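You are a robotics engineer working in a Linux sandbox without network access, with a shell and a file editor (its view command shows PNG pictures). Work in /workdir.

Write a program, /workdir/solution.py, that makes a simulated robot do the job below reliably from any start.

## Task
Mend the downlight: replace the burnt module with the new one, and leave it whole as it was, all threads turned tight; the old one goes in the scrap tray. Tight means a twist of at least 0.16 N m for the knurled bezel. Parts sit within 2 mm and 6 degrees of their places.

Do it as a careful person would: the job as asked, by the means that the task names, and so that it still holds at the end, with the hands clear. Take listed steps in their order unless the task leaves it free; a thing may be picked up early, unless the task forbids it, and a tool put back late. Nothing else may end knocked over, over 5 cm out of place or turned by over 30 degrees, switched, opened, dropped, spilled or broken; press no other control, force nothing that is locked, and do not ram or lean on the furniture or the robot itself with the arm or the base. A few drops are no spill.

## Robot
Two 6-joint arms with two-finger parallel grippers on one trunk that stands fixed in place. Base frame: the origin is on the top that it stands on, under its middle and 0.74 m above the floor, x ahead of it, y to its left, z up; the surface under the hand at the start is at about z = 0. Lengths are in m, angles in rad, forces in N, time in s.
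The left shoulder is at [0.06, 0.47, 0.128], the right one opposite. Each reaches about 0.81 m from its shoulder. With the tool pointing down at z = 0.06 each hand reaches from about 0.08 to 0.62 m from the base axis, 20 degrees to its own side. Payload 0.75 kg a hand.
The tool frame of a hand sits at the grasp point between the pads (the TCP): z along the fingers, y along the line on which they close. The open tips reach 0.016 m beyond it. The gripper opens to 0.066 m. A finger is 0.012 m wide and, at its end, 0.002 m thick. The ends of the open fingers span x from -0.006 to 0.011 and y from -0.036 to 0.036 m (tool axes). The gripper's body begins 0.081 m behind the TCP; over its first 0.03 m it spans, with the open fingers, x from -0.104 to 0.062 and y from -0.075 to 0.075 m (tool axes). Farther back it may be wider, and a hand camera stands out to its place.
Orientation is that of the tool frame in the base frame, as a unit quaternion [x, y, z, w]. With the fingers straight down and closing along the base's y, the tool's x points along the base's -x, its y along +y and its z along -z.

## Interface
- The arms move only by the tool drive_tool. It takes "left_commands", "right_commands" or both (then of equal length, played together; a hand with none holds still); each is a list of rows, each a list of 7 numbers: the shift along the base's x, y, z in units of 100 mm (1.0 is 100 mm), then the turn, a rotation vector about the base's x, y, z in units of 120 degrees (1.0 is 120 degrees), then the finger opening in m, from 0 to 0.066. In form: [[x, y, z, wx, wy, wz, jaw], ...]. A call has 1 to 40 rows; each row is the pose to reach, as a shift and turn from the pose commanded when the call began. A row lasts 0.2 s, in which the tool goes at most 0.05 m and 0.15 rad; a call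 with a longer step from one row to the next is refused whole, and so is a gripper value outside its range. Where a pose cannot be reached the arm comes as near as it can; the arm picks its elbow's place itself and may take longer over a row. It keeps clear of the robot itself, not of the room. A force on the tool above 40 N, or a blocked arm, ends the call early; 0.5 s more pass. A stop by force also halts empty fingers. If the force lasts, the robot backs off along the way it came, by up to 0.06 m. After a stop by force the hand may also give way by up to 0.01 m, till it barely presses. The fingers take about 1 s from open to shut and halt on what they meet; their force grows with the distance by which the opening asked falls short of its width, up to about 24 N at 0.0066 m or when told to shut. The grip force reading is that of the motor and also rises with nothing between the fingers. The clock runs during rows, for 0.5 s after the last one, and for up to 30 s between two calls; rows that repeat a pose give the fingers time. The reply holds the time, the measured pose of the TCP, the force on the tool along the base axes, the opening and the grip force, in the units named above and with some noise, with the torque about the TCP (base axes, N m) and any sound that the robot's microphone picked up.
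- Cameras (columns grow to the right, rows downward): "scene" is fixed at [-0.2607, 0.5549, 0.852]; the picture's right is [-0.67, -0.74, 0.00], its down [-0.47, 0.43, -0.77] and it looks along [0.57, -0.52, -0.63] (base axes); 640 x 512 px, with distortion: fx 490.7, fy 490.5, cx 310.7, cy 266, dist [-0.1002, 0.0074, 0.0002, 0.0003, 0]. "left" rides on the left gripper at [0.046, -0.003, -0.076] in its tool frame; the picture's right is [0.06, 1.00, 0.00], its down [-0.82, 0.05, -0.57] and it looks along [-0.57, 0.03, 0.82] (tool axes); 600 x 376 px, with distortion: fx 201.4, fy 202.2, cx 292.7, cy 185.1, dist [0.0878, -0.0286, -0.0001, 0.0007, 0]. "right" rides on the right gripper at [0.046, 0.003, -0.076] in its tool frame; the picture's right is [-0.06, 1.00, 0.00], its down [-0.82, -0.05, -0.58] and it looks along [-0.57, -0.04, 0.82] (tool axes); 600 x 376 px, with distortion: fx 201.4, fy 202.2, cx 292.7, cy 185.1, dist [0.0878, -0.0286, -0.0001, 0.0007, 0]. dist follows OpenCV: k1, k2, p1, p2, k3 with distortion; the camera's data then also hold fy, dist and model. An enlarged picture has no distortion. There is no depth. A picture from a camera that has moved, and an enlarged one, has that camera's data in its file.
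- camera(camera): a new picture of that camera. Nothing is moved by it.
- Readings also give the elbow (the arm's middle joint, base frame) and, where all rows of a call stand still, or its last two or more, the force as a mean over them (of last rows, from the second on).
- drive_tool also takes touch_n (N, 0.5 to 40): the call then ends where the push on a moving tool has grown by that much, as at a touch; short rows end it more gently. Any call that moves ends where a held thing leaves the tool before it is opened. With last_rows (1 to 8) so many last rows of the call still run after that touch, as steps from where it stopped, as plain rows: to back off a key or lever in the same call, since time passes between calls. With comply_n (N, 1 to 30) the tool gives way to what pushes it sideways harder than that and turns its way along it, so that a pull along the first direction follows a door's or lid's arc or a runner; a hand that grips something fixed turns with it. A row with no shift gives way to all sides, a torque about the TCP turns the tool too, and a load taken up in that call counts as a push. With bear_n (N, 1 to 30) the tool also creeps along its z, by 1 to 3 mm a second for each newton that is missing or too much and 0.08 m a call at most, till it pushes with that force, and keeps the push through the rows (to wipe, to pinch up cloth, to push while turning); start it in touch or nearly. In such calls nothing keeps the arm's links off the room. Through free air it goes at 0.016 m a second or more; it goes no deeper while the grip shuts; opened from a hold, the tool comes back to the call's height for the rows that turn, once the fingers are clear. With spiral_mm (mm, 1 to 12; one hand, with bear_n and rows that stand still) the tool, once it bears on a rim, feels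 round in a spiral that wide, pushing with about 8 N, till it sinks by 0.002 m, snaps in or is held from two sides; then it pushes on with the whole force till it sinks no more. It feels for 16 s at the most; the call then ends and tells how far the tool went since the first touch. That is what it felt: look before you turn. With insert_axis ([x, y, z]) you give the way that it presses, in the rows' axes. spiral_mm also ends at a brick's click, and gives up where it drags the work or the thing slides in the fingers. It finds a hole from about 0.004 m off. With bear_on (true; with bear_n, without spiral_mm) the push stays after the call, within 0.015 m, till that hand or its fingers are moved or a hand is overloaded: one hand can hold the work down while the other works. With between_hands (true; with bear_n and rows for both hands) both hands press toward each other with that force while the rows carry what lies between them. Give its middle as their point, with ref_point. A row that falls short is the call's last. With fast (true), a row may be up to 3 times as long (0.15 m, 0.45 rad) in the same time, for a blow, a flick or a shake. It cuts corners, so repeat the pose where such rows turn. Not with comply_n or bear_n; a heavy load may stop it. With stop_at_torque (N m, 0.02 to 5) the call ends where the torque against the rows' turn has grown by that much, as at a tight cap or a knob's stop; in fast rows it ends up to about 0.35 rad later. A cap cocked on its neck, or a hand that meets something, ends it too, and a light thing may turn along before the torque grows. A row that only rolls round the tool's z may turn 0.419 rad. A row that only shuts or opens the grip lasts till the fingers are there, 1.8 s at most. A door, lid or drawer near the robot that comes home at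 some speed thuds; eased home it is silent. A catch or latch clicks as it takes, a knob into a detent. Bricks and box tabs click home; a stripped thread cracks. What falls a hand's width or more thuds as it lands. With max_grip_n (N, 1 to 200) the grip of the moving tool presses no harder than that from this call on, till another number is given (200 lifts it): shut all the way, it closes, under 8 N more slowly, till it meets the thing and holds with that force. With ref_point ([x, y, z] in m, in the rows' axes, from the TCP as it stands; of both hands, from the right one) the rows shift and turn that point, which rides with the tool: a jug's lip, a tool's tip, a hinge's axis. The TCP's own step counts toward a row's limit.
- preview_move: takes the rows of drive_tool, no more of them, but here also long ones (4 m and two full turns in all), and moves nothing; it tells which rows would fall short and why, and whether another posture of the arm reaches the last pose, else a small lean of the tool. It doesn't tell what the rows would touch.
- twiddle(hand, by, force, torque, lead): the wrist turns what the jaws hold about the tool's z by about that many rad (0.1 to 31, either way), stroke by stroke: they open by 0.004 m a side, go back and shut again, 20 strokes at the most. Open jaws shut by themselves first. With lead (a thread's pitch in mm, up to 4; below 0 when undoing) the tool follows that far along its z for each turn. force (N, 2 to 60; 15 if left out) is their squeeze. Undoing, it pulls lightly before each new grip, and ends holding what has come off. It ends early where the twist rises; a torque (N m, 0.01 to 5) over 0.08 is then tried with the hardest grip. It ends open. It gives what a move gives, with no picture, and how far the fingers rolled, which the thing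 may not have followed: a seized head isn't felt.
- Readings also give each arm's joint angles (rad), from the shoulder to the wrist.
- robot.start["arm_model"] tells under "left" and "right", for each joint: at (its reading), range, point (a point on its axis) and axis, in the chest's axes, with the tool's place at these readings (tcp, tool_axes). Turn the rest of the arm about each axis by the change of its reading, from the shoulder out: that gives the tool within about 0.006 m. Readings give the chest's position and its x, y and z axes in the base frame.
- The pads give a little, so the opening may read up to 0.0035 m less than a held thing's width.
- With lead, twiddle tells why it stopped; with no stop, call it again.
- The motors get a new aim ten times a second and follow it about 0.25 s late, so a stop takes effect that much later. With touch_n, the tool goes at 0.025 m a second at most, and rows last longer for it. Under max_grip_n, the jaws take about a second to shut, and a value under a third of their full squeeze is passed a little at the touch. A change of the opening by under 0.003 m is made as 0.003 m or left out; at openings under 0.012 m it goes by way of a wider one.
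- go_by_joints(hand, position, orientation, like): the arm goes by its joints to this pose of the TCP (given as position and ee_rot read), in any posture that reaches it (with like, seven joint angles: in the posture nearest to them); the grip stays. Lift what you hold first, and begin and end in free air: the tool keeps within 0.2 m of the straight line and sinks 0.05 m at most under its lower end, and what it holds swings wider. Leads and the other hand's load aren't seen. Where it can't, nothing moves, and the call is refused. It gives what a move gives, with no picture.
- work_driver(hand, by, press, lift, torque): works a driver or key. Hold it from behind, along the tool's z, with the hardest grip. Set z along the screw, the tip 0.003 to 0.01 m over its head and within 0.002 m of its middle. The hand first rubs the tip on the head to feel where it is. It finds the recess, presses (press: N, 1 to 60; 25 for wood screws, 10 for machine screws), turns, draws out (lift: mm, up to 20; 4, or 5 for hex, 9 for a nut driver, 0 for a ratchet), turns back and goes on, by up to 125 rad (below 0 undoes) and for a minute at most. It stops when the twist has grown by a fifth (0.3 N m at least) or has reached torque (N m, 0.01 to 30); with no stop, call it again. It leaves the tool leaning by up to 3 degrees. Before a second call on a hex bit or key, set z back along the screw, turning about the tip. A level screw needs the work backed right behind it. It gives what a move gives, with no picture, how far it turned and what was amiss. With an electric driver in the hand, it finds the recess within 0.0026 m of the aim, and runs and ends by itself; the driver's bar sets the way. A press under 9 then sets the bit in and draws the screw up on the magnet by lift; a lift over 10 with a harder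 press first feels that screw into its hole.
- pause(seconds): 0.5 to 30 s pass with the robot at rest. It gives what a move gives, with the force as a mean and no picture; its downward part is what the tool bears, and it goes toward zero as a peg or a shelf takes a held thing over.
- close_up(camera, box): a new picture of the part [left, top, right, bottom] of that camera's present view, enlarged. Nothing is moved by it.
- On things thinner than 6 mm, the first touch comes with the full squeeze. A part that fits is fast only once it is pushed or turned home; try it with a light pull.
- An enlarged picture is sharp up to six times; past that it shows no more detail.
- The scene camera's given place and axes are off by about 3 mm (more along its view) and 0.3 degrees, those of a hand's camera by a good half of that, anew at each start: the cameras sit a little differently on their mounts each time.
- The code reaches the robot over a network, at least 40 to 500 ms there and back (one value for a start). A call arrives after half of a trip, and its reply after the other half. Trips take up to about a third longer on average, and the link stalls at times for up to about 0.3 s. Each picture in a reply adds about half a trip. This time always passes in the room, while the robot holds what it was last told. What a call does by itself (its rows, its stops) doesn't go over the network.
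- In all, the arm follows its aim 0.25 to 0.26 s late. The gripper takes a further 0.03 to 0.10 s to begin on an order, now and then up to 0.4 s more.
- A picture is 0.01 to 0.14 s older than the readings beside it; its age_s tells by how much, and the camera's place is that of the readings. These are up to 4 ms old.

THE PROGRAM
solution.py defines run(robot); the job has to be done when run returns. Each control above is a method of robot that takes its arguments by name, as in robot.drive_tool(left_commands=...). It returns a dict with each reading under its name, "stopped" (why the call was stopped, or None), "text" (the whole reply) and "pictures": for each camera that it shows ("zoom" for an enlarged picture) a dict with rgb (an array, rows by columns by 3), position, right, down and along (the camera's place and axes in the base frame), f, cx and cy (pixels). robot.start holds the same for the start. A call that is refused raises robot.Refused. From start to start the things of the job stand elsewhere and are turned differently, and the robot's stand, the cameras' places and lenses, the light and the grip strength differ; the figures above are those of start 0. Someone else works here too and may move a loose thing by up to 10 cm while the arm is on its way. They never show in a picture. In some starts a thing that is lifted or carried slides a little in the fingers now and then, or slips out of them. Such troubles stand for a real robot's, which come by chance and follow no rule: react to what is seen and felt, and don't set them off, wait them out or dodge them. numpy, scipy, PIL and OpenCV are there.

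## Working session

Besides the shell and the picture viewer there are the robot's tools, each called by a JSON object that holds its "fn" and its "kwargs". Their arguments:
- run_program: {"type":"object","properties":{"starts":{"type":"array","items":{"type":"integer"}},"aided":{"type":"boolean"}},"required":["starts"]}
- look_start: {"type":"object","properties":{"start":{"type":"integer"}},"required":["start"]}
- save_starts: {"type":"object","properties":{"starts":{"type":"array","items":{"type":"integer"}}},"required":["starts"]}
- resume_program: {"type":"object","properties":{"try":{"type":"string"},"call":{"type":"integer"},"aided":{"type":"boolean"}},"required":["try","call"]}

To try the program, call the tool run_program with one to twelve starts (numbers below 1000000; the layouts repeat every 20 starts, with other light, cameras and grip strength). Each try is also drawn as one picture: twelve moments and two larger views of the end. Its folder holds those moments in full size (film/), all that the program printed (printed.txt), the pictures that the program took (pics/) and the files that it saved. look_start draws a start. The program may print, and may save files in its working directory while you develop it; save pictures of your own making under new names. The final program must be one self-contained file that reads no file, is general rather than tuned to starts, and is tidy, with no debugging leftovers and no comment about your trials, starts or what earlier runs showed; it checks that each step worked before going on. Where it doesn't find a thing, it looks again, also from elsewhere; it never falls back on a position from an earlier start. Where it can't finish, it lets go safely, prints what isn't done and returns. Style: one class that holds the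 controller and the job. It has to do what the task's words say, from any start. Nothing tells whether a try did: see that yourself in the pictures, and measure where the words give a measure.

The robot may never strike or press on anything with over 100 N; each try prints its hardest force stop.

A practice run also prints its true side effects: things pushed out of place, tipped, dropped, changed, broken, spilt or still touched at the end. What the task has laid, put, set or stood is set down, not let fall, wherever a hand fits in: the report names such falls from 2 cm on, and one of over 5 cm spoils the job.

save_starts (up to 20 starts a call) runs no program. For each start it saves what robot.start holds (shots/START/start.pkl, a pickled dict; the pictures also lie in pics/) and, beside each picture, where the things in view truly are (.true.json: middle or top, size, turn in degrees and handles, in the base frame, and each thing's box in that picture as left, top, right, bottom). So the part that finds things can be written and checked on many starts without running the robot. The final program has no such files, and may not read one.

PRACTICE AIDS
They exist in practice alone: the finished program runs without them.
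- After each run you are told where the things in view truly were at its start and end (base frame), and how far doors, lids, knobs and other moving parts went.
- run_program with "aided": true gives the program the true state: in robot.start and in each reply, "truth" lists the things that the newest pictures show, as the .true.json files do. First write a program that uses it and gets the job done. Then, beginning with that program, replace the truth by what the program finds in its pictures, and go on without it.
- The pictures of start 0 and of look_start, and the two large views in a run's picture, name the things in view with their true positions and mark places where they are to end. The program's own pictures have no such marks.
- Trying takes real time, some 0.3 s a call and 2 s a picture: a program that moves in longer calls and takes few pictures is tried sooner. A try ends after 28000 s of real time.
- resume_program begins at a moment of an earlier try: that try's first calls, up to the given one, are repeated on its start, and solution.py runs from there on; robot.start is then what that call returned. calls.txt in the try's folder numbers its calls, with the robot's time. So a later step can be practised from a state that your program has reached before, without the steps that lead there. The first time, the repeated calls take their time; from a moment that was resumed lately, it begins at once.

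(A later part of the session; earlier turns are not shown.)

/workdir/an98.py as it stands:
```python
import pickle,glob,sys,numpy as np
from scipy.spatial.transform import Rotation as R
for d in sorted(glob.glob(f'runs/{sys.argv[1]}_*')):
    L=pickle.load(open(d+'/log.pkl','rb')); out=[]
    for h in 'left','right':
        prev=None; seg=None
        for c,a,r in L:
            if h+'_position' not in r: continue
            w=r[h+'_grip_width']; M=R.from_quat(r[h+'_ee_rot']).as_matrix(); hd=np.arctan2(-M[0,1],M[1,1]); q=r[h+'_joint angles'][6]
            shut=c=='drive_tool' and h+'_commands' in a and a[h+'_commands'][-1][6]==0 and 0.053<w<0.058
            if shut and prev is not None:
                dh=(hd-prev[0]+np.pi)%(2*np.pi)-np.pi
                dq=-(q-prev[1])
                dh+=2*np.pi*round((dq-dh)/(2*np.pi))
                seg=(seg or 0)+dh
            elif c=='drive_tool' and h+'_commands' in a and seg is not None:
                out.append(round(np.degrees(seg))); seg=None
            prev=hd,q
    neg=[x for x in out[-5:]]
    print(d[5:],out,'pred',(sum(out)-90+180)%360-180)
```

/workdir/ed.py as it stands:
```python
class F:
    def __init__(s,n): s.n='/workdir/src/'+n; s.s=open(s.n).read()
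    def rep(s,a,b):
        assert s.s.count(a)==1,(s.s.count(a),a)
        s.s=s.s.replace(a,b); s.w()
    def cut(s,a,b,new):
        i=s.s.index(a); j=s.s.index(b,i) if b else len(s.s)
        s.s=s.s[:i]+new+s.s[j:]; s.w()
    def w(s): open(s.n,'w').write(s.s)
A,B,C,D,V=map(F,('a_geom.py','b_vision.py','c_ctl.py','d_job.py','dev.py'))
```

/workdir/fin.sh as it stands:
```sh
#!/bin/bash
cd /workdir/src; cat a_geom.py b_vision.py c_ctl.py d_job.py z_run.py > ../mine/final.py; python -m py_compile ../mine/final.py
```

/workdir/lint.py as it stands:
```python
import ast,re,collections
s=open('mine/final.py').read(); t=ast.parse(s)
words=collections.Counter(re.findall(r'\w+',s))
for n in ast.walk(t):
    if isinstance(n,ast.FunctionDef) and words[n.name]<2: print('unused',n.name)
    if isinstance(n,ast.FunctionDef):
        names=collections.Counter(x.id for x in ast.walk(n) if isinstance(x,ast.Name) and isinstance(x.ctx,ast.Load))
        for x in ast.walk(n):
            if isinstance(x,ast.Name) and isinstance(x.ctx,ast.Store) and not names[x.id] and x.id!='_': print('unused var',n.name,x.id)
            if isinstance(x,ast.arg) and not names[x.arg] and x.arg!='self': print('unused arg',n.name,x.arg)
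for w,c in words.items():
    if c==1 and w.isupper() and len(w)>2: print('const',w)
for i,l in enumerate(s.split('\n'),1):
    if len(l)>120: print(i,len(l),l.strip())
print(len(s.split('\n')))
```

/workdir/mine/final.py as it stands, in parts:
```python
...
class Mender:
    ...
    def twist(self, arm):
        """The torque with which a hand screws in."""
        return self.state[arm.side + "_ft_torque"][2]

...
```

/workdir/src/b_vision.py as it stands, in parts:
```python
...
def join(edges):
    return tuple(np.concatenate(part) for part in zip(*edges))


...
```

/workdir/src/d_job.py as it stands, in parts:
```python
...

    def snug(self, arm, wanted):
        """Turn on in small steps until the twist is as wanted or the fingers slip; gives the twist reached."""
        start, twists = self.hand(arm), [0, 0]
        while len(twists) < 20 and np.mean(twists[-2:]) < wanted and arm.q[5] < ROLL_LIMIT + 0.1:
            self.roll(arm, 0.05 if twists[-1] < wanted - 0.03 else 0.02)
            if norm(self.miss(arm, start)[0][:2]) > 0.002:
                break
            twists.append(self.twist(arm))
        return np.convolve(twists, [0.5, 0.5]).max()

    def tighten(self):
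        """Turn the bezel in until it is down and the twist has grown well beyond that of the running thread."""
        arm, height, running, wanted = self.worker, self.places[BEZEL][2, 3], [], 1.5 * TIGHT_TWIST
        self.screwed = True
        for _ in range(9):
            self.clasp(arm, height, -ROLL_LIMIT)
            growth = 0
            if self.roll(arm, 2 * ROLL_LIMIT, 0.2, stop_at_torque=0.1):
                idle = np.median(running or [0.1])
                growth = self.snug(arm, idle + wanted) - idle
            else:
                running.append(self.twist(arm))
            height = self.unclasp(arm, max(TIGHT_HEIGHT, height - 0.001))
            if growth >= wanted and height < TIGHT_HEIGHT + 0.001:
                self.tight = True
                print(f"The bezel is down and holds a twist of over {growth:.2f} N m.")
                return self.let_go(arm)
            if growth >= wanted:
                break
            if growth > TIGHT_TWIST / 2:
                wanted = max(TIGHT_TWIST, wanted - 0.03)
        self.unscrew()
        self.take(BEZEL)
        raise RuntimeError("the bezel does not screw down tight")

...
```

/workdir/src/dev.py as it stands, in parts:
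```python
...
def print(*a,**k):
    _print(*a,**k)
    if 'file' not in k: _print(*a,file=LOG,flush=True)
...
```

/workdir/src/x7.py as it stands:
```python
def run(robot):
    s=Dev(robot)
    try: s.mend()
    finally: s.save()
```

{"fn": "run_program", "kwargs": {"starts": [260,261,262,263,264,265,266,267,268,269,270,271]}}

```text
start 260: the program ran to its end; ended at 565 s after 389 calls; force stops 0; side effects: none; picture: runs/057_start260/film.png
truly, at the start (base frame, m): new module middle [0.236, -0.304, 0.008], turned 68.0 degrees; frosted lens middle [0.367, -0.15, 0.091], turned -90.0 degrees; knurled bezel middle [0.367, -0.15, 0.074], turned -90.0 degrees; scrap tray top [0.357, 0.135, 0.004], turned -87.0 degrees; leaflet middle [0.551, -0.249, 0.133], turned -87.0 degrees; screw holder middle [0.267, 0.71, 0.008], turned -90.0 degrees; scrap tray middle [0.357, 0.135, 0.018], turned -87.0 degrees
truly, at the end (base frame, m): round reflector middle [0.367, -0.151, 0.08], turned -90.0 degrees; frosted lens middle [0.366, -0.151, 0.091], turned -90.0 degrees; knurled bezel middle [0.367, -0.15, 0.075], turned 118.0 degrees; burnt module middle [0.36, 0.137, 0.012], turned -35.0 degrees; scrap tray top [0.357, 0.135, 0.004], turned -87.0 degrees; leaflet middle [0.551, -0.249, 0.133], turned -87.0 degrees; scrap tray middle [0.357, 0.135, 0.018], turned -87.0 degrees
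The bezel is down and holds a twist of over 0.21 N m.
The downlight is mended.

start 261: the program ran to its end; ended at 527 s after 370 calls; force stops 0; side effects: none; picture: runs/057_start261/film.png
truly, at the start (base frame, m): new module middle [0.266, -0.196, 0.008], turned -11.0 degrees; frosted lens middle [0.367, -0.15, 0.091], turned -90.0 degrees; knurled bezel middle [0.367, -0.15, 0.074], turned -90.0 degrees; scrap tray top [0.357, 0.135, 0.004], turned -87.0 degrees; scrap tray middle [0.357, 0.135, 0.018], turned -87.0 degrees; leaflet middle [0.559, -0.037, 0.133], turned -87.0 degrees
truly, at the end (base frame, m): round reflector middle [0.366, -0.15, 0.08], turned -90.0 degrees; frosted lens middle [0.366, -0.15, 0.091], turned -90.0 degrees; knurled bezel middle [0.367, -0.15, 0.075], turned 116.0 degrees; burnt module middle [0.36, 0.133, 0.012], turned -49.0 degrees; scrap tray top [0.357, 0.135, 0.004], turned -87.0 degrees; screw holder middle [0.267, 0.71, 0.008], turned -90.0 degrees; scrap tray middle [0.357, 0.135, 0.018], turned -87.0 degrees
The bezel is down and holds a twist of over 0.27 N m.
The downlight is mended.

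start 262: the program ran to its end; ended at 445 s after 363 calls; force stops 0; side effects: none; picture: runs/057_start262/film.png
truly, at the start (base frame, m): new module middle [0.09, -0.259, 0.008], turned 104.0 degrees; frosted lens middle [0.267, -0.1, 0.091], turned -90.0 degrees; knurled bezel middle [0.267, -0.1, 0.074], turned -90.0 degrees; scrap tray top [0.257, 0.185, 0.004], turned -87.0 degrees; leaflet middle [0.481, -0.191, 0.133], turned -99.0 degrees; scrap tray middle [0.257, 0.185, 0.018], turned -87.0 degrees
truly, at the end (base frame, m): frosted lens middle [0.267, -0.099, 0.091], turned -91.0 degrees; knurled bezel middle [0.267, -0.1, 0.075], turned 116.0 degrees; burnt module middle [0.257, 0.186, 0.012], turned -51.0 degrees; scrap tray top [0.257, 0.185, 0.004], turned -87.0 degrees; scrap tray middle [0.257, 0.185, 0.018], turned -87.0 degrees; leaflet middle [0.481, -0.191, 0.133], turned -99.0 degrees; screw holder middle [0.167, 0.76, 0.008], turned -90.0 degrees
The bezel is down and holds a twist of over 0.25 N m.
The downlight is mended.

start 263: the program ran to its end; ended at 479 s after 385 calls; force stops 0; side effects: none; picture: runs/057_start263/film.png
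truly, at the start (base frame, m): new module middle [0.25, -0.169, 0.008], turned 38.0 degrees; frosted lens middle [0.317, -0.05, 0.091], turned -90.0 degrees; knurled bezel middle [0.317, -0.05, 0.074], turned -90.0 degrees; scrap tray top [0.307, 0.235, 0.004], turned -87.0 degrees; leaflet middle [0.507, -0.187, 0.133], turned -92.0 degrees; scrap tray middle [0.307, 0.235, 0.018], turned -87.0 degrees
truly, at the end (base frame, m): round reflector middle [0.317, -0.049, 0.08], turned -93.0 degrees; frosted lens middle [0.317, -0.049, 0.09], turned -92.0 degrees; knurled bezel middle [0.317, -0.05, 0.075], turned 116.0 degrees; burnt module middle [0.309, 0.233, 0.012], turned -34.0 degrees; scrap tray top [0.307, 0.235, 0.004], turned -87.0 degrees; scrap tray middle [0.307, 0.235, 0.018], turned -87.0 degrees; leaflet middle [0.507, -0.187, 0.133], turned -92.0 degrees
The bezel is down and holds a twist of over 0.26 N m.
The downlight is mended.

start 264: the program ran to its end; ended at 509 s after 376 calls; force stops 0; side effects: none; picture: runs/057_start264/film.png
truly, at the start (base frame, m): new module middle [0.181, -0.297, 0.008], turned -129.0 degrees; frosted lens middle [0.317, -0.05, 0.091], turned -90.0 degrees; knurled bezel middle [0.317, -0.05, 0.074], turned -90.0 degrees; scrap tray top [0.307, 0.235, 0.004], turned -87.0 degrees; leaflet middle [0.499, -0.163, 0.133], turned -81.0 degrees; scrap tray middle [0.307, 0.235, 0.018], turned -87.0 degrees
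truly, at the end (base frame, m): frosted lens middle [0.317, -0.049, 0.09], turned -90.0 degrees; knurled bezel middle [0.317, -0.05, 0.075], turned 113.0 degrees; burnt module middle [0.307, 0.233, 0.012], turned -33.0 degrees; scrap tray top [0.307, 0.235, 0.004], turned -87.0 degrees; scrap tray middle [0.307, 0.235, 0.018], turned -87.0 degrees; leaflet middle [0.499, -0.163, 0.133], turned -81.0 degrees
The bezel is down and holds a twist of over 0.24 N m.
The downlight is mended.

start 265: the program ran to its end; ended at 555 s after 359 calls; force stops 0; side effects: none; picture: runs/057_start265/film.png
truly, at the start (base frame, m): new module middle [0.289, -0.261, 0.008], turned -173.0 degrees; frosted lens middle [0.317, -0.1, 0.091], turned -90.0 degrees; knurled bezel middle [0.317, -0.1, 0.074], turned -90.0 degrees; scrap tray top [0.307, 0.185, 0.004], turned -87.0 degrees; scrap tray middle [0.307, 0.185, 0.018], turned -87.0 degrees; leaflet middle [0.565, -0.047, 0.133], turned -89.0 degrees
truly, at the end (base frame, m): new module middle [0.317, -0.1, 0.068], turned -90.0 degrees; frosted lens middle [0.318, -0.101, 0.091], turned -88.0 degrees; knurled bezel middle [0.317, -0.1, 0.075], turned 114.0 degrees; burnt module middle [0.311, 0.182, 0.012], turned -50.0 degrees; scrap tray top [0.307, 0.185, 0.004], turned -87.0 degrees; screw holder middle [0.217, 0.76, 0.008], turned -90.0 degrees; scrap tray middle [0.307, 0.185, 0.018], turned -87.0 degrees
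The bezel is down and holds a twist of over 0.27 N m.
The downlight is mended.

start 266: the program ran to its end; ended at 507 s after 401 calls; force stops 0; side effects: none; picture: runs/057_start266/film.png
truly, at the start (base frame, m): new module middle [0.221, -0.226, 0.008], turned -113.0 degrees; frosted lens middle [0.267, -0.05, 0.091], turned -90.0 degrees; knurled bezel middle [0.267, -0.05, 0.074], turned -90.0 degrees; scrap tray top [0.257, 0.235, 0.004], turned -87.0 degrees; leaflet middle [0.472, -0.167, 0.133], turned -86.0 degrees; scrap tray middle [0.257, 0.235, 0.018], turned -87.0 degrees
truly, at the end (base frame, m): new module middle [0.267, -0.05, 0.068], turned -90.0 degrees; frosted lens middle [0.266, -0.05, 0.091], turned -94.0 degrees; knurled bezel middle [0.267, -0.05, 0.075], turned 118.0 degrees; burnt module middle [0.259, 0.232, 0.012], turned -48.0 degrees; scrap tray top [0.257, 0.235, 0.004], turned -87.0 degrees; scrap tray middle [0.257, 0.235, 0.018], turned -87.0 degrees; leaflet middle [0.472, -0.167, 0.133], turned -86.0 degrees; screw holder middle [0.167, 0.81, 0.008], turned -90.0 degrees
The bezel is down and holds a twist of over 0.24 N m.
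The downlight is mended.

start 267: the program ran to its end; ended at 576 s after 397 calls; force stops 0; side effects: none; picture: runs/057_start267/film.png
truly, at the start (base frame, m): new module middle [0.389, -0.279, 0.008], turned -111.0 degrees; frosted lens middle [0.367, -0.15, 0.091], turned -90.0 degrees; knurled bezel middle [0.367, -0.15, 0.074], turned -90.0 degrees; scrap tray top [0.357, 0.135, 0.004], turned -87.0 degrees; leaflet middle [0.575, -0.173, 0.133], turned -85.0 degrees; screw holder middle [0.267, 0.71, 0.008], turned -90.0 degrees
truly, at the end (base frame, m): frosted lens middle [0.367, -0.15, 0.091], turned -92.0 degrees; knurled bezel middle [0.367, -0.15, 0.074], turned 100.0 degrees; burnt module middle [0.36, 0.134, 0.012], turned -59.0 degrees; scrap tray top [0.357, 0.135, 0.004], turned -87.0 degrees; scrap tray middle [0.357, 0.135, 0.018], turned -87.0 degrees
The bezel is down and holds a twist of over 0.24 N m.
The downlight is mended.

start 268: the program ran to its end; ended at 505 s after 372 calls; force stops 0; side effects: none; picture: runs/057_start268/film.png
truly, at the start (base frame, m): new module middle [0.429, -0.338, 0.008], turned 5.0 degrees; frosted lens middle [0.367, -0.1, 0.091], turned -90.0 degrees; knurled bezel middle [0.367, -0.1, 0.074], turned -90.0 degrees; scrap tray top [0.357, 0.185, 0.004], turned -87.0 degrees; scrap tray middle [0.357, 0.185, 0.018], turned -87.0 degrees; leaflet middle [0.576, -0.007, 0.133], turned -81.0 degrees
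truly, at the end (base frame, m): round reflector middle [0.368, -0.1, 0.08], turned -88.0 degrees; frosted lens middle [0.368, -0.1, 0.091], turned -89.0 degrees; knurled bezel middle [0.367, -0.1, 0.074], turned 110.0 degrees; burnt module middle [0.355, 0.187, 0.012], turned -31.0 degrees; scrap tray top [0.357, 0.185, 0.004], turned -87.0 degrees; screw holder middle [0.267, 0.76, 0.008], turned -90.0 degrees; scrap tray middle [0.357, 0.185, 0.018], turned -87.0 degrees
The bezel is down and holds a twist of over 0.25 N m.
The downlight is mended.

start 269: the program ran to its end; ended at 654 s after 392 calls; force stops 0; side effects: none; picture: runs/057_start269/film.png
truly, at the start (base frame, m): new module middle [0.338, -0.245, 0.008], turned -26.0 degrees; frosted lens middle [0.367, -0.05, 0.091], turned -90.0 degrees; knurled bezel middle [0.367, -0.05, 0.074], turned -90.0 degrees; scrap tray top [0.357, 0.235, 0.004], turned -87.0 degrees; scrap tray middle [0.357, 0.235, 0.018], turned -87.0 degrees; leaflet middle [0.582, -0.035, 0.133], turned -80.0 degrees
truly, at the end (base frame, m): frosted lens middle [0.366, -0.051, 0.091], turned -88.0 degrees; knurled bezel middle [0.367, -0.05, 0.075], turned 115.0 degrees; burnt module middle [0.359, 0.233, 0.012], turned -11.0 degrees; scrap tray top [0.357, 0.235, 0.004], turned -87.0 degrees; scrap tray middle [0.357, 0.235, 0.018], turned -87.0 degrees; screw holder middle [0.267, 0.81, 0.008], turned -90.0 degrees
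The bezel is down and holds a twist of over 0.24 N m.
The downlight is mended.

start 270: the program ran to its end; ended at 604 s after 366 calls; force stops 0; side effects: none; picture: runs/057_start270/film.png
truly, at the start (base frame, m): new module middle [0.252, -0.057, 0.008], turned 109.0 degrees; frosted lens middle [0.317, 0.05, 0.091], turned -90.0 degrees; knurled bezel middle [0.317, 0.05, 0.074], turned -90.0 degrees; scrap tray top [0.307, 0.335, 0.004], turned -87.0 degrees; leaflet middle [0.491, -0.053, 0.133], turned -92.0 degrees; scrap tray middle [0.307, 0.335, 0.018], turned -87.0 degrees
truly, at the end (base frame, m): frosted lens middle [0.317, 0.049, 0.091], turned -90.0 degrees; knurled bezel middle [0.317, 0.05, 0.075], turned 114.0 degrees; burnt module middle [0.306, 0.336, 0.012], turned -60.0 degrees; scrap tray top [0.307, 0.335, 0.004], turned -87.0 degrees; scrap tray middle [0.307, 0.335, 0.018], turned -87.0 degrees
The bezel is down and holds a twist of over 0.24 N m.
The downlight is mended.

start 271: the program ran to its end; ended at 482 s after 422 calls; force stops 0; side effects: none; picture: runs/057_start271/film.png
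truly, at the start (base frame, m): new module middle [0.138, -0.063, 0.008], turned 101.0 degrees; frosted lens middle [0.317, 0.0, 0.091], turned -90.0 degrees; knurled bezel middle [0.317, 0.0, 0.074], turned -90.0 degrees; scrap tray top [0.307, 0.285, 0.004], turned -87.0 degrees; leaflet middle [0.517, -0.141, 0.133], turned -84.0 degrees; scrap tray middle [0.307, 0.285, 0.018], turned -87.0 degrees
truly, at the end (base frame, m): frosted lens middle [0.316, 0.0, 0.09], turned -90.0 degrees; knurled bezel middle [0.317, 0.0, 0.075], turned 118.0 degrees; burnt module middle [0.303, 0.286, 0.012], turned -65.0 degrees; scrap tray top [0.307, 0.285, 0.004], turned -87.0 degrees; scrap tray middle [0.307, 0.285, 0.018], turned -87.0 degrees
The bezel is down and holds a twist of over 0.26 N m.
The downlight is mended.
```

```bash
cd /workdir; python - <<'E'
import glob,re
for d in sorted(glob.glob('/workdir/runs/05[67]*')):
    t=open(d+'/log.txt').read()
    for b in t.split('SNUG')[1:]:
        print(d[-3:],re.match(r' \w+ ([\d.]+)',b)[1][:5],' '.join(re.findall(r'roll 0\.0[25] .*M \[.*?, .*?, (.*?)\]',b.split('inspect')[0])))
E
sed -n '/TIGHTEN/,$p' runs/057_start260/log.txt | grep -E "roll (5|0\.0)|inspect|>>|SNUG" | cut -c1-150 | tail -32
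```

```text
248 0.3 0.3 0.32
249 0.31 0.31 0.34
250 0.29 0.27 0.26 0.3 0.28
251 0.329 0.22 0.28 0.35 0.34
252 0.31 0.26 0.29 0.31 0.33
253 0.29 0.23 0.25 0.27 0.26 0.33
254 0.339 0.34 0.38
255 0.3 0.23 0.29 0.29 0.3 0.31
256 0.32 0.28 0.32 0.33
257 0.31 0.24 0.26 0.35 0.32
258 0.29 0.29 0.3
259 0.32 0.23 0.24 0.31 0.3 0.33 0.36
260 0.339 0.26 0.29 0.35 0.3 0.33 0.35
260 0.31 0.3 0.33
261 0.329 0.25 0.28 0.36 0.35
262 0.329 0.09 0.28 0.26 0.31 0.34 0.33
263 0.31 0.2 0.3 0.27 0.3 0.29 0.32 0.34
264 0.32 0.21 0.24 0.26 0.31 0.32 0.33
265 0.329 0.26 0.26 0.34 0.37
266 0.339 0.31 0.3 0.35 0.33
266 0.31 0.35 0.34
267 0.339 0.21 0.25 0.29 0.34 0.32 0.36
267 0.31 0.34 0.34
268 0.31 0.31 0.33
269 0.32 0.34 0.31
270 0.31 0.24 0.22 0.27 0.31 0.31
271 0.3 0.28 0.28 0.29 0.3 0.34
331   467   roll 5.60 r [ 0.1 -0.6 79.2] tilt [-1.1 -0.7] q6 2.76 F [-3.4, -2.0, 0.1] M [0.2, 0.36, 0.1] w 0.0558
334   471   inspect bezel at [ 0.   -0.04 51.9 ] tilt 0.4 yaw -0.3 d [ 0.   -0.04 -0.58] 0.4
339   489   roll 5.60 r [-0.2 -1.  77.9] tilt [-0.2 -0.2] q6 2.77 F [3.8, 3.7, 0.3] M [-0.08, 0.14, 0.12] w 0.0553
342   492   inspect bezel at [ 0.    0.11 50.54] tilt 0.3 yaw -0.3 d [ 0.    0.11 -0.41] 0.3
348   510   roll 5.60 r [ 0.8  0.8 77.6] tilt [0.4 0.2] q6 2.78 F [2.9, 3.2, -0.1] M [0.0, -0.26, 0.06] w 0.0554
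351   513   inspect bezel at [ 0.04  0.17 49.48] tilt 0.4 yaw -0.3 d [ 0.04  0.17 -0.01] 0.4
360   528   >> ['stopped in row 11 (right hand): the torque grew by the amount asked; the commanded pose is now the measured one']
360   528   roll 5.60 r [ 0.3  0.6 77.1] tilt [-0.1  0.1] q6 -0.98 F [0.1, 0.4, 1.4] M [0.1, 0.05, -0.27] w 0.0561
360   528   SNUG right 0.33999999999999997
361   530     roll 0.05 r [ 0.3  0.6 77.1] tilt [-0.1  0.1] q6 -0.96 F [-0.8, -0.4, 0.1] M [0.08, -0.07, 0.26] w 0.0561
362   530     roll 0.05 r [ 0.3  0.6 77.1] tilt [-0.1  0. ] q6 -0.91 F [-0.3, 0.4, -0.2] M [0.04, -0.03, 0.29] w 0.0561
363   532     roll 0.05 r [ 0.3  0.7 76.9] tilt [-0.   0.2] q6 -0.87 F [0.3, -0.5, 0.0] M [0.1, -0.04, 0.35] w 0.0561
364   533     roll 0.02 r [ 0.3  0.6 77. ] tilt [-0.1  0.1] q6 -0.85 F [-0.3, 0.3, 0.4] M [0.08, -0.06, 0.3] w 0.0561
365   534     roll 0.05 r [ 0.3  0.6 76.9] tilt [-0.1  0.2] q6 -0.80 F [0.6, 0.8, 0.3] M [0.07, -0.03, 0.33] w 0.0561
366   535     roll 0.02 r [ 0.3  0.6 76.9] tilt [-0.1  0.2] q6 -0.78 F [-0.1, -0.5, 0.3] M [0.14, -0.03, 0.35] w 0.0561
369   537   inspect bezel at [-0.14  0.04 48.7 ] tilt 0.4 yaw -0.3 d [-0.14  0.04  0.22] 0.4
375   546   >> ['stopped in row 2 (right hand): the torque grew by the amount asked; the commanded pose is now the measured one']
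375   546   roll 5.60 r [-0.3  0.1 77.4] tilt [-0.1 -0.1] q6 -2.78 F [-0.6, 0.0, 3.7] M [-0.09, -0.13, -0.31] w 0.0559
375   546   SNUG right 0.31
376   547     roll 0.05 r [-0.4  0.1 77.4] tilt [-0.1 -0.1] q6 -2.76 F [-0.8, -0.1, 0.2] M [-0.05, -0.1, 0.3] w 0.0559
377   548     roll 0.02 r [-0.4  0.1 77.4] tilt [-0.  -0.1] q6 -2.74 F [-0.4, -0.6, 0.0] M [-0.06, -0.07, 0.33] w 0.0559
380   552   inspect bezel at [-0.04  0.23 48.47] tilt 0.3 yaw -0.3 d [-0.04  0.23  0.12] 0.3
```

```bash
cd /workdir; python - <<'E'
from ed import *
D.rep('''    def snug(self, arm, wanted):
        """Turn on in small steps until the twist is as wanted or the fingers slip; gives the twist reached."""''','''    def snug(self, arm, idle, wanted):
        """Turn on in small steps until the twist is as far above idle as wanted or the fingers slip; gives how far."""''')
D.rep("            twists.append(self.twist(arm))\n        return np.convolve","            twists.append(self.twist(arm) - idle)\n        return np.convolve")
D.rep("""                idle = np.median(running or [0.1])
                growth = self.snug(arm, idle + wanted) - idle
""","""                growth = self.snug(arm, np.median(running or [0.1]), wanted)
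""")
E
sed -n '/def snug/,/raise RuntimeError("the bezel does not screw/p' src/d_job.py; ./fin.sh; python lint.py; awk 'length>120' mine/final.py; ./b.sh x7.py
```

```text
    def snug(self, arm, idle, wanted):
        """Turn on in small steps until the twist is as far above idle as wanted or the fingers slip; gives how far."""
        start, twists = self.hand(arm), [0, 0]
        while len(twists) < 20 and np.mean(twists[-2:]) < wanted and arm.q[5] < ROLL_LIMIT + 0.1:
            self.roll(arm, 0.05 if twists[-1] < wanted - 0.03 else 0.02)
            if norm(self.miss(arm, start)[0][:2]) > 0.002:
                break
            twists.append(self.twist(arm) - idle)
        return np.convolve(twists, [0.5, 0.5]).max()

    def tighten(self):
        """Turn the bezel in until it is down and the twist has grown well beyond that of the running thread."""
        arm, height, running, wanted = self.worker, self.places[BEZEL][2, 3], [], 1.5 * TIGHT_TWIST
        self.screwed = True
        for _ in range(9):
            self.clasp(arm, height, -ROLL_LIMIT)
            growth = 0
            if self.roll(arm, 2 * ROLL_LIMIT, 0.2, stop_at_torque=0.1):
                growth = self.snug(arm, np.median(running or [0.1]), wanted)
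            else:
                running.append(self.twist(arm))
            height = self.unclasp(arm, max(TIGHT_HEIGHT, height - 0.001))
            if growth >= wanted and height < TIGHT_HEIGHT + 0.001:
                self.tight = True
                print(f"The bezel is down and holds a twist of over {growth:.2f} N m.")
                return self.let_go(arm)
            if growth >= wanted:
                break
            if growth > TIGHT_TWIST / 2:
                wanted = max(TIGHT_TWIST, wanted - 0.03)
        self.unscrew()
        self.take(BEZEL)
        raise RuntimeError("the bezel does not screw down tight")
unused run
unused __init__
const INTER_AREA
const INTER_LINEAR
const BORDER_CONSTANT
const BORDER_REPLICATE
1655
```

{"fn": "run_program", "kwargs": {"starts": [272,273,274,275,276,277,278,279,280,281,282,283]}}

```text
start 272: the program ran to its end; ended at 453 s after 371 calls; force stops 0; side effects: none; picture: runs/058_start272/film.png
truly, at the start (base frame, m): new module middle [0.142, -0.062, 0.008], turned -130.0 degrees; frosted lens middle [0.367, 0.0, 0.091], turned -90.0 degrees; knurled bezel middle [0.367, 0.0, 0.074], turned -90.0 degrees; scrap tray top [0.357, 0.285, 0.004], turned -87.0 degrees; scrap tray middle [0.357, 0.285, 0.018], turned -87.0 degrees; leaflet middle [0.618, 0.061, 0.133], turned -93.0 degrees
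truly, at the end (base frame, m): frosted lens middle [0.366, 0.001, 0.091], turned -90.0 degrees; knurled bezel middle [0.367, 0.0, 0.075], turned 48.0 degrees; burnt module middle [0.356, 0.286, 0.012], turned -66.0 degrees; scrap tray middle [0.357, 0.285, 0.018], turned -87.0 degrees
Trouble: stopped in row 3 (left hand): the held thing left the tool; the commanded pose is now the measured one.
The bezel is down and holds a twist of over 0.27 N m.
The downlight is mended.

start 273: the program ran to its end; ended at 590 s after 445 calls; force stops 0; side effects: none; picture: runs/058_start273/film.png
truly, at the start (base frame, m): new module middle [0.404, -0.097, 0.008], turned -46.0 degrees; frosted lens middle [0.367, 0.0, 0.091], turned -90.0 degrees; knurled bezel middle [0.367, 0.0, 0.074], turned -90.0 degrees; scrap tray top [0.357, 0.285, 0.004], turned -87.0 degrees; scrap tray middle [0.357, 0.285, 0.018], turned -87.0 degrees; leaflet middle [0.594, 0.043, 0.133], turned -99.0 degrees
truly, at the end (base frame, m): frosted lens middle [0.368, 0.001, 0.091], turned -104.0 degrees; knurled bezel middle [0.367, 0.0, 0.075], turned 158.0 degrees; burnt module middle [0.356, 0.287, 0.012], turned -65.0 degrees; scrap tray top [0.357, 0.285, 0.004], turned -87.0 degrees; scrap tray middle [0.357, 0.285, 0.018], turned -87.0 degrees
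The bezel is down and holds a twist of over 0.24 N m.
The downlight is mended.

start 274: the program ran to its end; ended at 492 s after 383 calls; force stops 0; side effects: none; picture: runs/058_start274/film.png
truly, at the start (base frame, m): new module middle [0.271, 0.043, 0.008], turned 126.0 degrees; frosted lens middle [0.367, 0.0, 0.091], turned -90.0 degrees; knurled bezel middle [0.367, 0.0, 0.074], turned -90.0 degrees; scrap tray top [0.357, 0.285, 0.004], turned -87.0 degrees; scrap tray middle [0.357, 0.285, 0.018], turned -87.0 degrees; leaflet middle [0.602, -0.004, 0.133], turned -97.0 degrees
truly, at the end (base frame, m): frosted lens middle [0.367, 0.0, 0.09], turned -90.0 degrees; knurled bezel middle [0.367, 0.0, 0.075], turned 105.0 degrees; burnt module middle [0.354, 0.283, 0.012], turned -66.0 degrees; scrap tray top [0.357, 0.285, 0.004], turned -87.0 degrees; scrap tray middle [0.357, 0.285, 0.018], turned -87.0 degrees
The bezel is down and holds a twist of over 0.25 N m.
The downlight is mended.

start 275: the program ran to its end; ended at 536 s after 398 calls; force stops 0; side effects: none; picture: runs/058_start275/film.png
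truly, at the start (base frame, m): new module middle [0.2, -0.187, 0.008], turned 24.0 degrees; frosted lens middle [0.317, 0.0, 0.091], turned -90.0 degrees; knurled bezel middle [0.317, 0.0, 0.074], turned -90.0 degrees; scrap tray top [0.307, 0.285, 0.004], turned -87.0 degrees; scrap tray middle [0.307, 0.285, 0.018], turned -87.0 degrees; leaflet middle [0.56, -0.106, 0.133], turned -85.0 degrees
truly, at the end (base frame, m): frosted lens middle [0.318, 0.0, 0.09], turned -90.0 degrees; knurled bezel middle [0.317, 0.0, 0.075], turned 102.0 degrees; scrap tray middle [0.307, 0.285, 0.018], turned -87.0 degrees
The bezel is down and holds a twist of over 0.26 N m.
The downlight is mended.

start 276: the program ran to its end; ended at 461 s after 355 calls; force stops 0; side effects: none; picture: runs/058_start276/film.png
truly, at the start (base frame, m): new module middle [0.449, 0.077, 0.008], turned -47.0 degrees; frosted lens middle [0.367, 0.0, 0.091], turned -90.0 degrees; knurled bezel middle [0.367, 0.0, 0.074], turned -90.0 degrees; scrap tray top [0.357, 0.285, 0.004], turned -87.0 degrees; scrap tray middle [0.357, 0.285, 0.018], turned -87.0 degrees; leaflet middle [0.608, -0.119, 0.133], turned -88.0 degrees
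truly, at the end (base frame, m): frosted lens middle [0.367, -0.001, 0.091], turned -91.0 degrees; knurled bezel middle [0.367, 0.0, 0.075], turned 157.0 degrees; burnt module middle [0.357, 0.286, 0.012], turned -66.0 degrees; scrap tray top [0.357, 0.285, 0.004], turned -87.0 degrees; scrap tray middle [0.357, 0.285, 0.018], turned -87.0 degrees
The bezel is down and holds a twist of over 0.24 N m.
The downlight is mended.

start 277: the program ran to its end; ended at 499 s after 380 calls; force stops 0; side effects: none; picture: runs/058_start277/film.png
truly, at the start (base frame, m): new module middle [0.359, -0.132, 0.008], turned 4.0 degrees; frosted lens middle [0.367, 0.05, 0.091], turned -90.0 degrees; knurled bezel middle [0.367, 0.05, 0.074], turned -90.0 degrees; scrap tray top [0.357, 0.335, 0.004], turned -87.0 degrees; leaflet middle [0.561, 0.05, 0.133], turned -93.0 degrees; scrap tray middle [0.357, 0.335, 0.018], turned -87.0 degrees
truly, at the end (base frame, m): frosted lens middle [0.367, 0.05, 0.091], turned -90.0 degrees; knurled bezel middle [0.367, 0.05, 0.075], turned 121.0 degrees; burnt module middle [0.354, 0.334, 0.012], turned -60.0 degrees; scrap tray top [0.357, 0.335, 0.004], turned -87.0 degrees; scrap tray middle [0.357, 0.335, 0.018], turned -87.0 degrees
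The bezel is down and holds a twist of over 0.25 N m.
The downlight is mended.

start 278: the program ran to its end; ended at 442 s after 363 calls; force stops 0; side effects: none; picture: runs/058_start278/film.png
truly, at the start (base frame, m): new module middle [0.369, -0.221, 0.008], turned 58.0 degrees; frosted lens middle [0.367, -0.05, 0.091], turned -90.0 degrees; knurled bezel middle [0.367, -0.05, 0.074], turned -90.0 degrees; scrap tray top [0.357, 0.235, 0.004], turned -87.0 degrees; scrap tray middle [0.357, 0.235, 0.018], turned -87.0 degrees; leaflet middle [0.539, -0.083, 0.133], turned -86.0 degrees
truly, at the end (base frame, m): frosted lens middle [0.367, -0.05, 0.091], turned -89.0 degrees; knurled bezel middle [0.367, -0.05, 0.075], turned 77.0 degrees; burnt module middle [0.358, 0.233, 0.012], turned -48.0 degrees; scrap tray top [0.357, 0.235, 0.004], turned -87.0 degrees; scrap tray middle [0.357, 0.235, 0.018], turned -87.0 degrees
The bezel is down and holds a twist of over 0.26 N m.
The downlight is mended.

start 279: the program ran to its end; ended at 547 s after 369 calls; force stops 0; side effects: none; picture: runs/058_start279/film.png
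truly, at the start (base frame, m): new module middle [0.154, -0.211, 0.008], turned 3.0 degrees; frosted lens middle [0.367, -0.05, 0.091], turned -90.0 degrees; knurled bezel middle [0.367, -0.05, 0.074], turned -90.0 degrees; scrap tray top [0.357, 0.235, 0.004], turned -87.0 degrees; leaflet middle [0.583, -0.107, 0.133], turned -86.0 degrees; scrap tray middle [0.357, 0.235, 0.018], turned -87.0 degrees
truly, at the end (base frame, m): round reflector middle [0.367, -0.05, 0.08], turned -90.0 degrees; frosted lens middle [0.367, -0.051, 0.091], turned -90.0 degrees; knurled bezel middle [0.367, -0.05, 0.075], turned 113.0 degrees; burnt module middle [0.355, 0.232, 0.012], turned -31.0 degrees; scrap tray top [0.357, 0.235, 0.004], turned -87.0 degrees; scrap tray middle [0.357, 0.235, 0.018], turned -87.0 degrees; screw holder middle [0.267, 0.81, 0.008], turned -90.0 degrees
The bezel is down and holds a twist of over 0.27 N m.
The downlight is mended.

start 280: the program ran to its end; ended at 508 s after 389 calls; force stops 0; side effects: none; picture: runs/058_start280/film.png
truly, at the start (base frame, m): new module middle [0.236, -0.304, 0.008], turned 68.0 degrees; frosted lens middle [0.367, -0.15, 0.091], turned -90.0 degrees; knurled bezel middle [0.367, -0.15, 0.074], turned -90.0 degrees; scrap tray top [0.357, 0.135, 0.004], turned -87.0 degrees; leaflet middle [0.551, -0.249, 0.133], turned -87.0 degrees; screw holder middle [0.267, 0.71, 0.008], turned -90.0 degrees; scrap tray middle [0.357, 0.135, 0.018], turned -87.0 degrees
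truly, at the end (base frame, m): round reflector middle [0.367, -0.149, 0.08], turned -90.0 degrees; frosted lens middle [0.367, -0.149, 0.091], turned -90.0 degrees; knurled bezel middle [0.367, -0.15, 0.075], turned 78.0 degrees; burnt module middle [0.357, 0.135, 0.012], turned -29.0 degrees; scrap tray top [0.357, 0.135, 0.004], turned -87.0 degrees; leaflet middle [0.551, -0.249, 0.133], turned -87.0 degrees; scrap tray middle [0.357, 0.135, 0.018], turned -87.0 degrees
The bezel is down and holds a twist of over 0.24 N m.
The downlight is mended.

start 281: the program ran to its end; ended at 457 s after 379 calls; force stops 0; side effects: none; picture: runs/058_start281/film.png
truly, at the start (base frame, m): new module middle [0.266, -0.196, 0.008], turned -11.0 degrees; frosted lens middle [0.367, -0.15, 0.091], turned -90.0 degrees; knurled bezel middle [0.367, -0.15, 0.074], turned -90.0 degrees; scrap tray top [0.357, 0.135, 0.004], turned -87.0 degrees; screw holder middle [0.267, 0.71, 0.008], turned -90.0 degrees; scrap tray middle [0.357, 0.135, 0.018], turned -87.0 degrees
truly, at the end (base frame, m): frosted lens middle [0.367, -0.149, 0.09], turned -89.0 degrees; knurled bezel middle [0.367, -0.15, 0.075], turned 118.0 degrees; burnt module middle [0.357, 0.134, 0.012], turned -60.0 degrees; scrap tray top [0.357, 0.135, 0.004], turned -87.0 degrees; screw holder middle [0.267, 0.71, 0.008], turned -90.0 degrees; scrap tray middle [0.357, 0.135, 0.018], turned -87.0 degrees
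The bezel is down and holds a twist of over 0.24 N m.
The downlight is mended.

start 282: the program ran to its end; ended at 514 s after 405 calls; force stops 0; side effects: none; picture: runs/058_start282/film.png
truly, at the start (base frame, m): new module middle [0.09, -0.259, 0.008], turned 104.0 degrees; frosted lens middle [0.267, -0.1, 0.091], turned -90.0 degrees; knurled bezel middle [0.267, -0.1, 0.074], turned -90.0 degrees; scrap tray top [0.257, 0.185, 0.004], turned -87.0 degrees; leaflet middle [0.481, -0.191, 0.133], turned -99.0 degrees; scrap tray middle [0.257, 0.185, 0.018], turned -87.0 degrees
truly, at the end (base frame, m): round reflector middle [0.268, -0.1, 0.08], turned -89.0 degrees; frosted lens middle [0.268, -0.1, 0.091], turned -89.0 degrees; knurled bezel middle [0.267, -0.1, 0.075], turned 117.0 degrees; burnt module middle [0.256, 0.186, 0.012], turned -56.0 degrees; scrap tray top [0.257, 0.185, 0.004], turned -87.0 degrees; scrap tray middle [0.257, 0.185, 0.018], turned -87.0 degrees; leaflet middle [0.481, -0.191, 0.133], turned -99.0 degrees
Trouble: the fingers missed the burnt module.
The bezel is down and holds a twist of over 0.24 N m.
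The downlight is mended.

start 283: the program ran to its end; ended at 532 s after 414 calls; force stops 0; side effects: none; picture: runs/058_start283/film.png
truly, at the start (base frame, m): new module middle [0.25, -0.169, 0.008], turned 38.0 degrees; frosted lens middle [0.317, -0.05, 0.091], turned -90.0 degrees; knurled bezel middle [0.317, -0.05, 0.074], turned -90.0 degrees; scrap tray top [0.307, 0.235, 0.004], turned -87.0 degrees; scrap tray middle [0.307, 0.235, 0.018], turned -87.0 degrees; leaflet middle [0.507, -0.187, 0.133], turned -92.0 degrees
truly, at the end (base frame, m): round reflector middle [0.316, -0.05, 0.08], turned -90.0 degrees; frosted lens middle [0.316, -0.05, 0.091], turned -90.0 degrees; knurled bezel middle [0.317, -0.05, 0.075], turned 118.0 degrees; burnt module middle [0.31, 0.232, 0.012], turned -35.0 degrees; scrap tray top [0.307, 0.236, 0.004], turned -87.0 degrees; scrap tray middle [0.307, 0.236, 0.018], turned -87.0 degrees; leaflet middle [0.507, -0.187, 0.133], turned -92.0 degrees; screw holder middle [0.217, 0.81, 0.008], turned -90.0 degrees
The bezel is down and holds a twist of over 0.27 N m.
The downlight is mended.
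```

```bash
cd /workdir; python an98.py 058; grep "====" runs/058_start275/log.txt | tail -1 | cut -c1-200; grep -B14 -A1 "fingers missed" runs/058_start282/log.txt | cut -c1-170; grep "sight.*burnt" runs/058_start282/log.txt | cut -c1-170; for s in 273 276; do sed -n '/TIGHTEN/,$p' runs/058_start$s/log.txt | grep -E "roll (5|0\.0)|inspect|>>" | cut -c1-150 | tail -9; done
```

```text
058_start272 [-400, -400, -400, -400, -10, 0, 10, 400, 400, 399, 177] pred 46
058_start273 [-399, -399, -400, -399, -9, 9, 400, 400, 399, 400, 247] pred 159
058_start274 [-400, -399, -400, -400, 4, -11, 399, 400, 400, 246] pred 109
058_start275 [-400, -400, -400, -399, -6, -7, 400, 400, 400, 241] pred 99
058_start276 [-399, -400, -400, -400, -5, 6, 400, 399, 400, 400, 246] pred 157
058_start277 [-400, -400, -400, -399, -12, 12, 400, 400, 400, 245] pred 116
058_start278 [321, 320, 320, 320, 320, 10, -11, -320, -321, -320, -108] pred 81
058_start279 [320, 320, 319, 321, 12, -12, -320, -320, -321, -111] pred 118
058_start280 [320, 320, 320, 320, 320, 14, -13, -320, -321, -320, -114] pred 76
058_start281 [320, 321, 320, 321, 18, -19, -320, -320, -320, -113] pred 118
058_start282 [320, 320, 320, 320, 18, -17, -320, -321, -321, -113] pred 116
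058_start283 [320, 321, 321, 321, 12, -13, -321, -320, -320, -113] pred 118
393   527 ==== withdraw {'burn': [297, 289, 11, 0], 'new ': [309, 1, 68, 0], 'refl': [308, 1, 80, 0], 'lens': [308, 1, 91, 0], 'beze': [308, 1, 75, 0]}
171   220   APPROACH left burnt module 
172   224     travel err [ 2.4  0.5 -5.7] l [-96.8 122.7  61.4] tilt [  3.1 -13.2] q6 -0.00 F [-0.6, 3.6, 0.0] M [-0.05, 0.03, 0.04] w 0.058
173   224     correct True share 0.81 [ -3.97   6.52   2.84 -32.96 -16.06  40.3 ]
173   224     sight left [170.88  10.78   7.5 ] ['burn'] share 0.81 score 127 burnt module at [173.25  18.44   0.79] tilt 2.7 yaw 0.0
173   224   GRASP left burnt module  
174   226     travel err [ 0.8 -2.7 -1.2] l [-82.5 109.4  25.8] tilt [  3.9 -13.5] q6 -0.01 F [-0.7, 3.1, -0.6] M [0.05, -0.02, -0.07] w 0.058
174   226     CREEP left  0.007
175   227       .  -7.0 l [-82.7 110.2  19.7] tilt [  4.1 -14.1] q6 -0.01 F [0.7, -2.0, -0.3] M [0.07, 0.0, -0.05] w 0.058
176   228       .  -7.0 l [-84.1 111.9  12.4] tilt [  4.  -14.3] q6 -0.02 F [0.0, -0.5, 0.9] M [0.09, -0.03, -0.03] w 0.058
177   229       .  -3.4 l [-84.4 113.6   9.3] tilt [  3.7 -13.6] q6 -0.01 F [-1.3, 2.4, 0.2] M [-0.04, -0.07, 0.0] w 0.058
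177   229     SETTLE left  0.001
178   230       .  -0.0 l [-84.2 112.3   7.5] tilt [  3.6 -13.6] q6 -0.01 F [-1.2, 3.2, 0.5] M [0.0, -0.05, -0.02] w 0.058
179   230       .   0.9 l [-84.  112.5   7.6] tilt [  3.6 -13.4] q6 -0.01 F [-1.4, 2.6, 0.9] M [-0.05, -0.05, -0.01] w 0.058
180   232     grip l [-83.2 112.2   9.2] tilt [  3.5 -13.2] q6 -0.01 F [0.0, 2.2, 0.6] M [0.03, 0.03, -0.01] w 0.0
Trouble: the fingers missed the burnt module.
180   232 ==== recover {'new ': [90, -255, 8, 0], 'beze': [141, -100, 26, 0], 'refl': [241, -240, 9, 0], 'lens': [241, -240, 20, 0]}
140   189     sight right [266.55 -96.91  67.5 ] ['burn'] share 0.89 score 149 burnt module at [-0.39 -0.27 59.59] tilt 0.1 yaw -0.0
169   214   sight right [169.6   10.73   8.24] ['burn'] share 0.83 score 132 burnt module at [170.87  10.79   0.24] tilt 0.0 yaw 0.0
173   224     sight left [170.88  10.78   7.5 ] ['burn'] share 0.81 score 127 burnt module at [173.25  18.44   0.79] tilt 2.7 yaw 0.0
200   263   sight scene [127.33  58.33   0.  ] ['burn'] share 0.89 score 149 burnt module at [126.86  57.61   0.08] tilt 0.2 yaw 180.0
204   278     sight left [126.86  57.61   7.57] ['burn'] share 0.85 score 132 burnt module at [130.15  56.7    5.79] tilt 3.2 yaw -0.0
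207   285     sight left [138.01  60.88   7.5 ] ['burn'] share 0.84 score 134 burnt module at [138.75  62.63   0.25] tilt 0.1 yaw 180.0
235   316     sight left [264.82 194.25  11.26] ['burn'] share 0.68 score 88 burnt module at [264.48 194.85   3.42] tilt 0.1 yaw 180.0
403   531   roll 5.60 l [ 0.5  0.4 78.7] tilt [-0.1  0.1] q6 2.76 F [3.7, -4.5, 2.1] M [-0.1, 0.17, 0.12] w 0.0561
406   534   inspect bezel at [-0.17  0.36 50.61] tilt 0.2 yaw 0.2 d [-0.17  0.36 -0.46] 0.2
420   557   roll 5.60 l [ 0.6  0.6 77.6] tilt [-0.1  0.1] q6 2.76 F [-1.4, 2.7, 0.4] M [-0.3, 0.02, 0.05] w 0.0552
423   560   inspect bezel at [-0.33  0.35 49.22] tilt 0.2 yaw 0.2 d [-0.33  0.35 -0.38] 0.2
429   571   >> ['stopped in row 12 (left hand): the torque grew by the amount asked; the commanded pose is now the measured one']
429   571   roll 5.60 l [ 0.9  0.1 73.2] tilt [ 0.  -0.3] q6 -0.88 F [-0.9, 0.3, 0.6] M [0.16, -0.1, -0.28] w 0.0552
430   572     roll 0.05 l [ 0.9  0.1 73.2] tilt [ 0.  -0.3] q6 -0.87 F [-2.9, 2.7, 0.0] M [-0.19, -0.05, 0.31] w 0.0552
431   573     roll 0.02 l [ 0.9  0.1 73.2] tilt [ 0.1 -0.2] q6 -0.85 F [-2.3, 3.2, 0.5] M [-0.3, -0.05, 0.31] w 0.0552
434   575   inspect bezel at [-0.21  0.29 48.82] tilt 0.1 yaw 0.2 d [-0.21  0.29  0.39] 0.1
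319   411   inspect bezel at [ 0.12  0.24 50.54] tilt 0.3 yaw 0.0 d [ 0.12  0.24 -0.02] 0.3
328   427   roll 5.60 l [ 1.4  0.4 76. ] tilt [ 0.  -0.1] q6 2.80 F [3.3, -6.3, 0.3] M [0.09, 0.01, 0.1] w 0.0555
331   430   inspect bezel at [-0.13  0.36 49.28] tilt 0.2 yaw -0.1 d [-0.13  0.36 -0.28] 0.2
339   442   >> ['stopped in row 12 (left hand): the torque grew by the amount asked; the commanded pose is now the measured one']
339   442   roll 5.60 l [ 0.4  0.6 75.7] tilt [ 0.  -0.3] q6 -0.86 F [2.6, -2.3, 5.1] M [-0.03, 0.04, -0.31] w 0.0553
340   443     roll 0.05 l [ 0.4  0.7 75.7] tilt [-0.  -0.3] q6 -0.84 F [0.2, -1.0, 2.2] M [-0.02, 0.09, 0.31] w 0.0553
341   444     roll 0.02 l [ 0.4  0.7 75.7] tilt [-0.  -0.3] q6 -0.83 F [0.5, -2.4, 1.7] M [0.05, 0.11, 0.31] w 0.0553
342   445     roll 0.02 l [ 0.4  0.7 75.7] tilt [ 0.  -0.3] q6 -0.81 F [2.1, -2.9, 1.0] M [0.25, 0.08, 0.34] w 0.0553
345   447   inspect bezel at [-0.21  0.23 48.58] tilt 0.2 yaw 0.0 d [-0.21  0.23  0.2 ] 0.2
```

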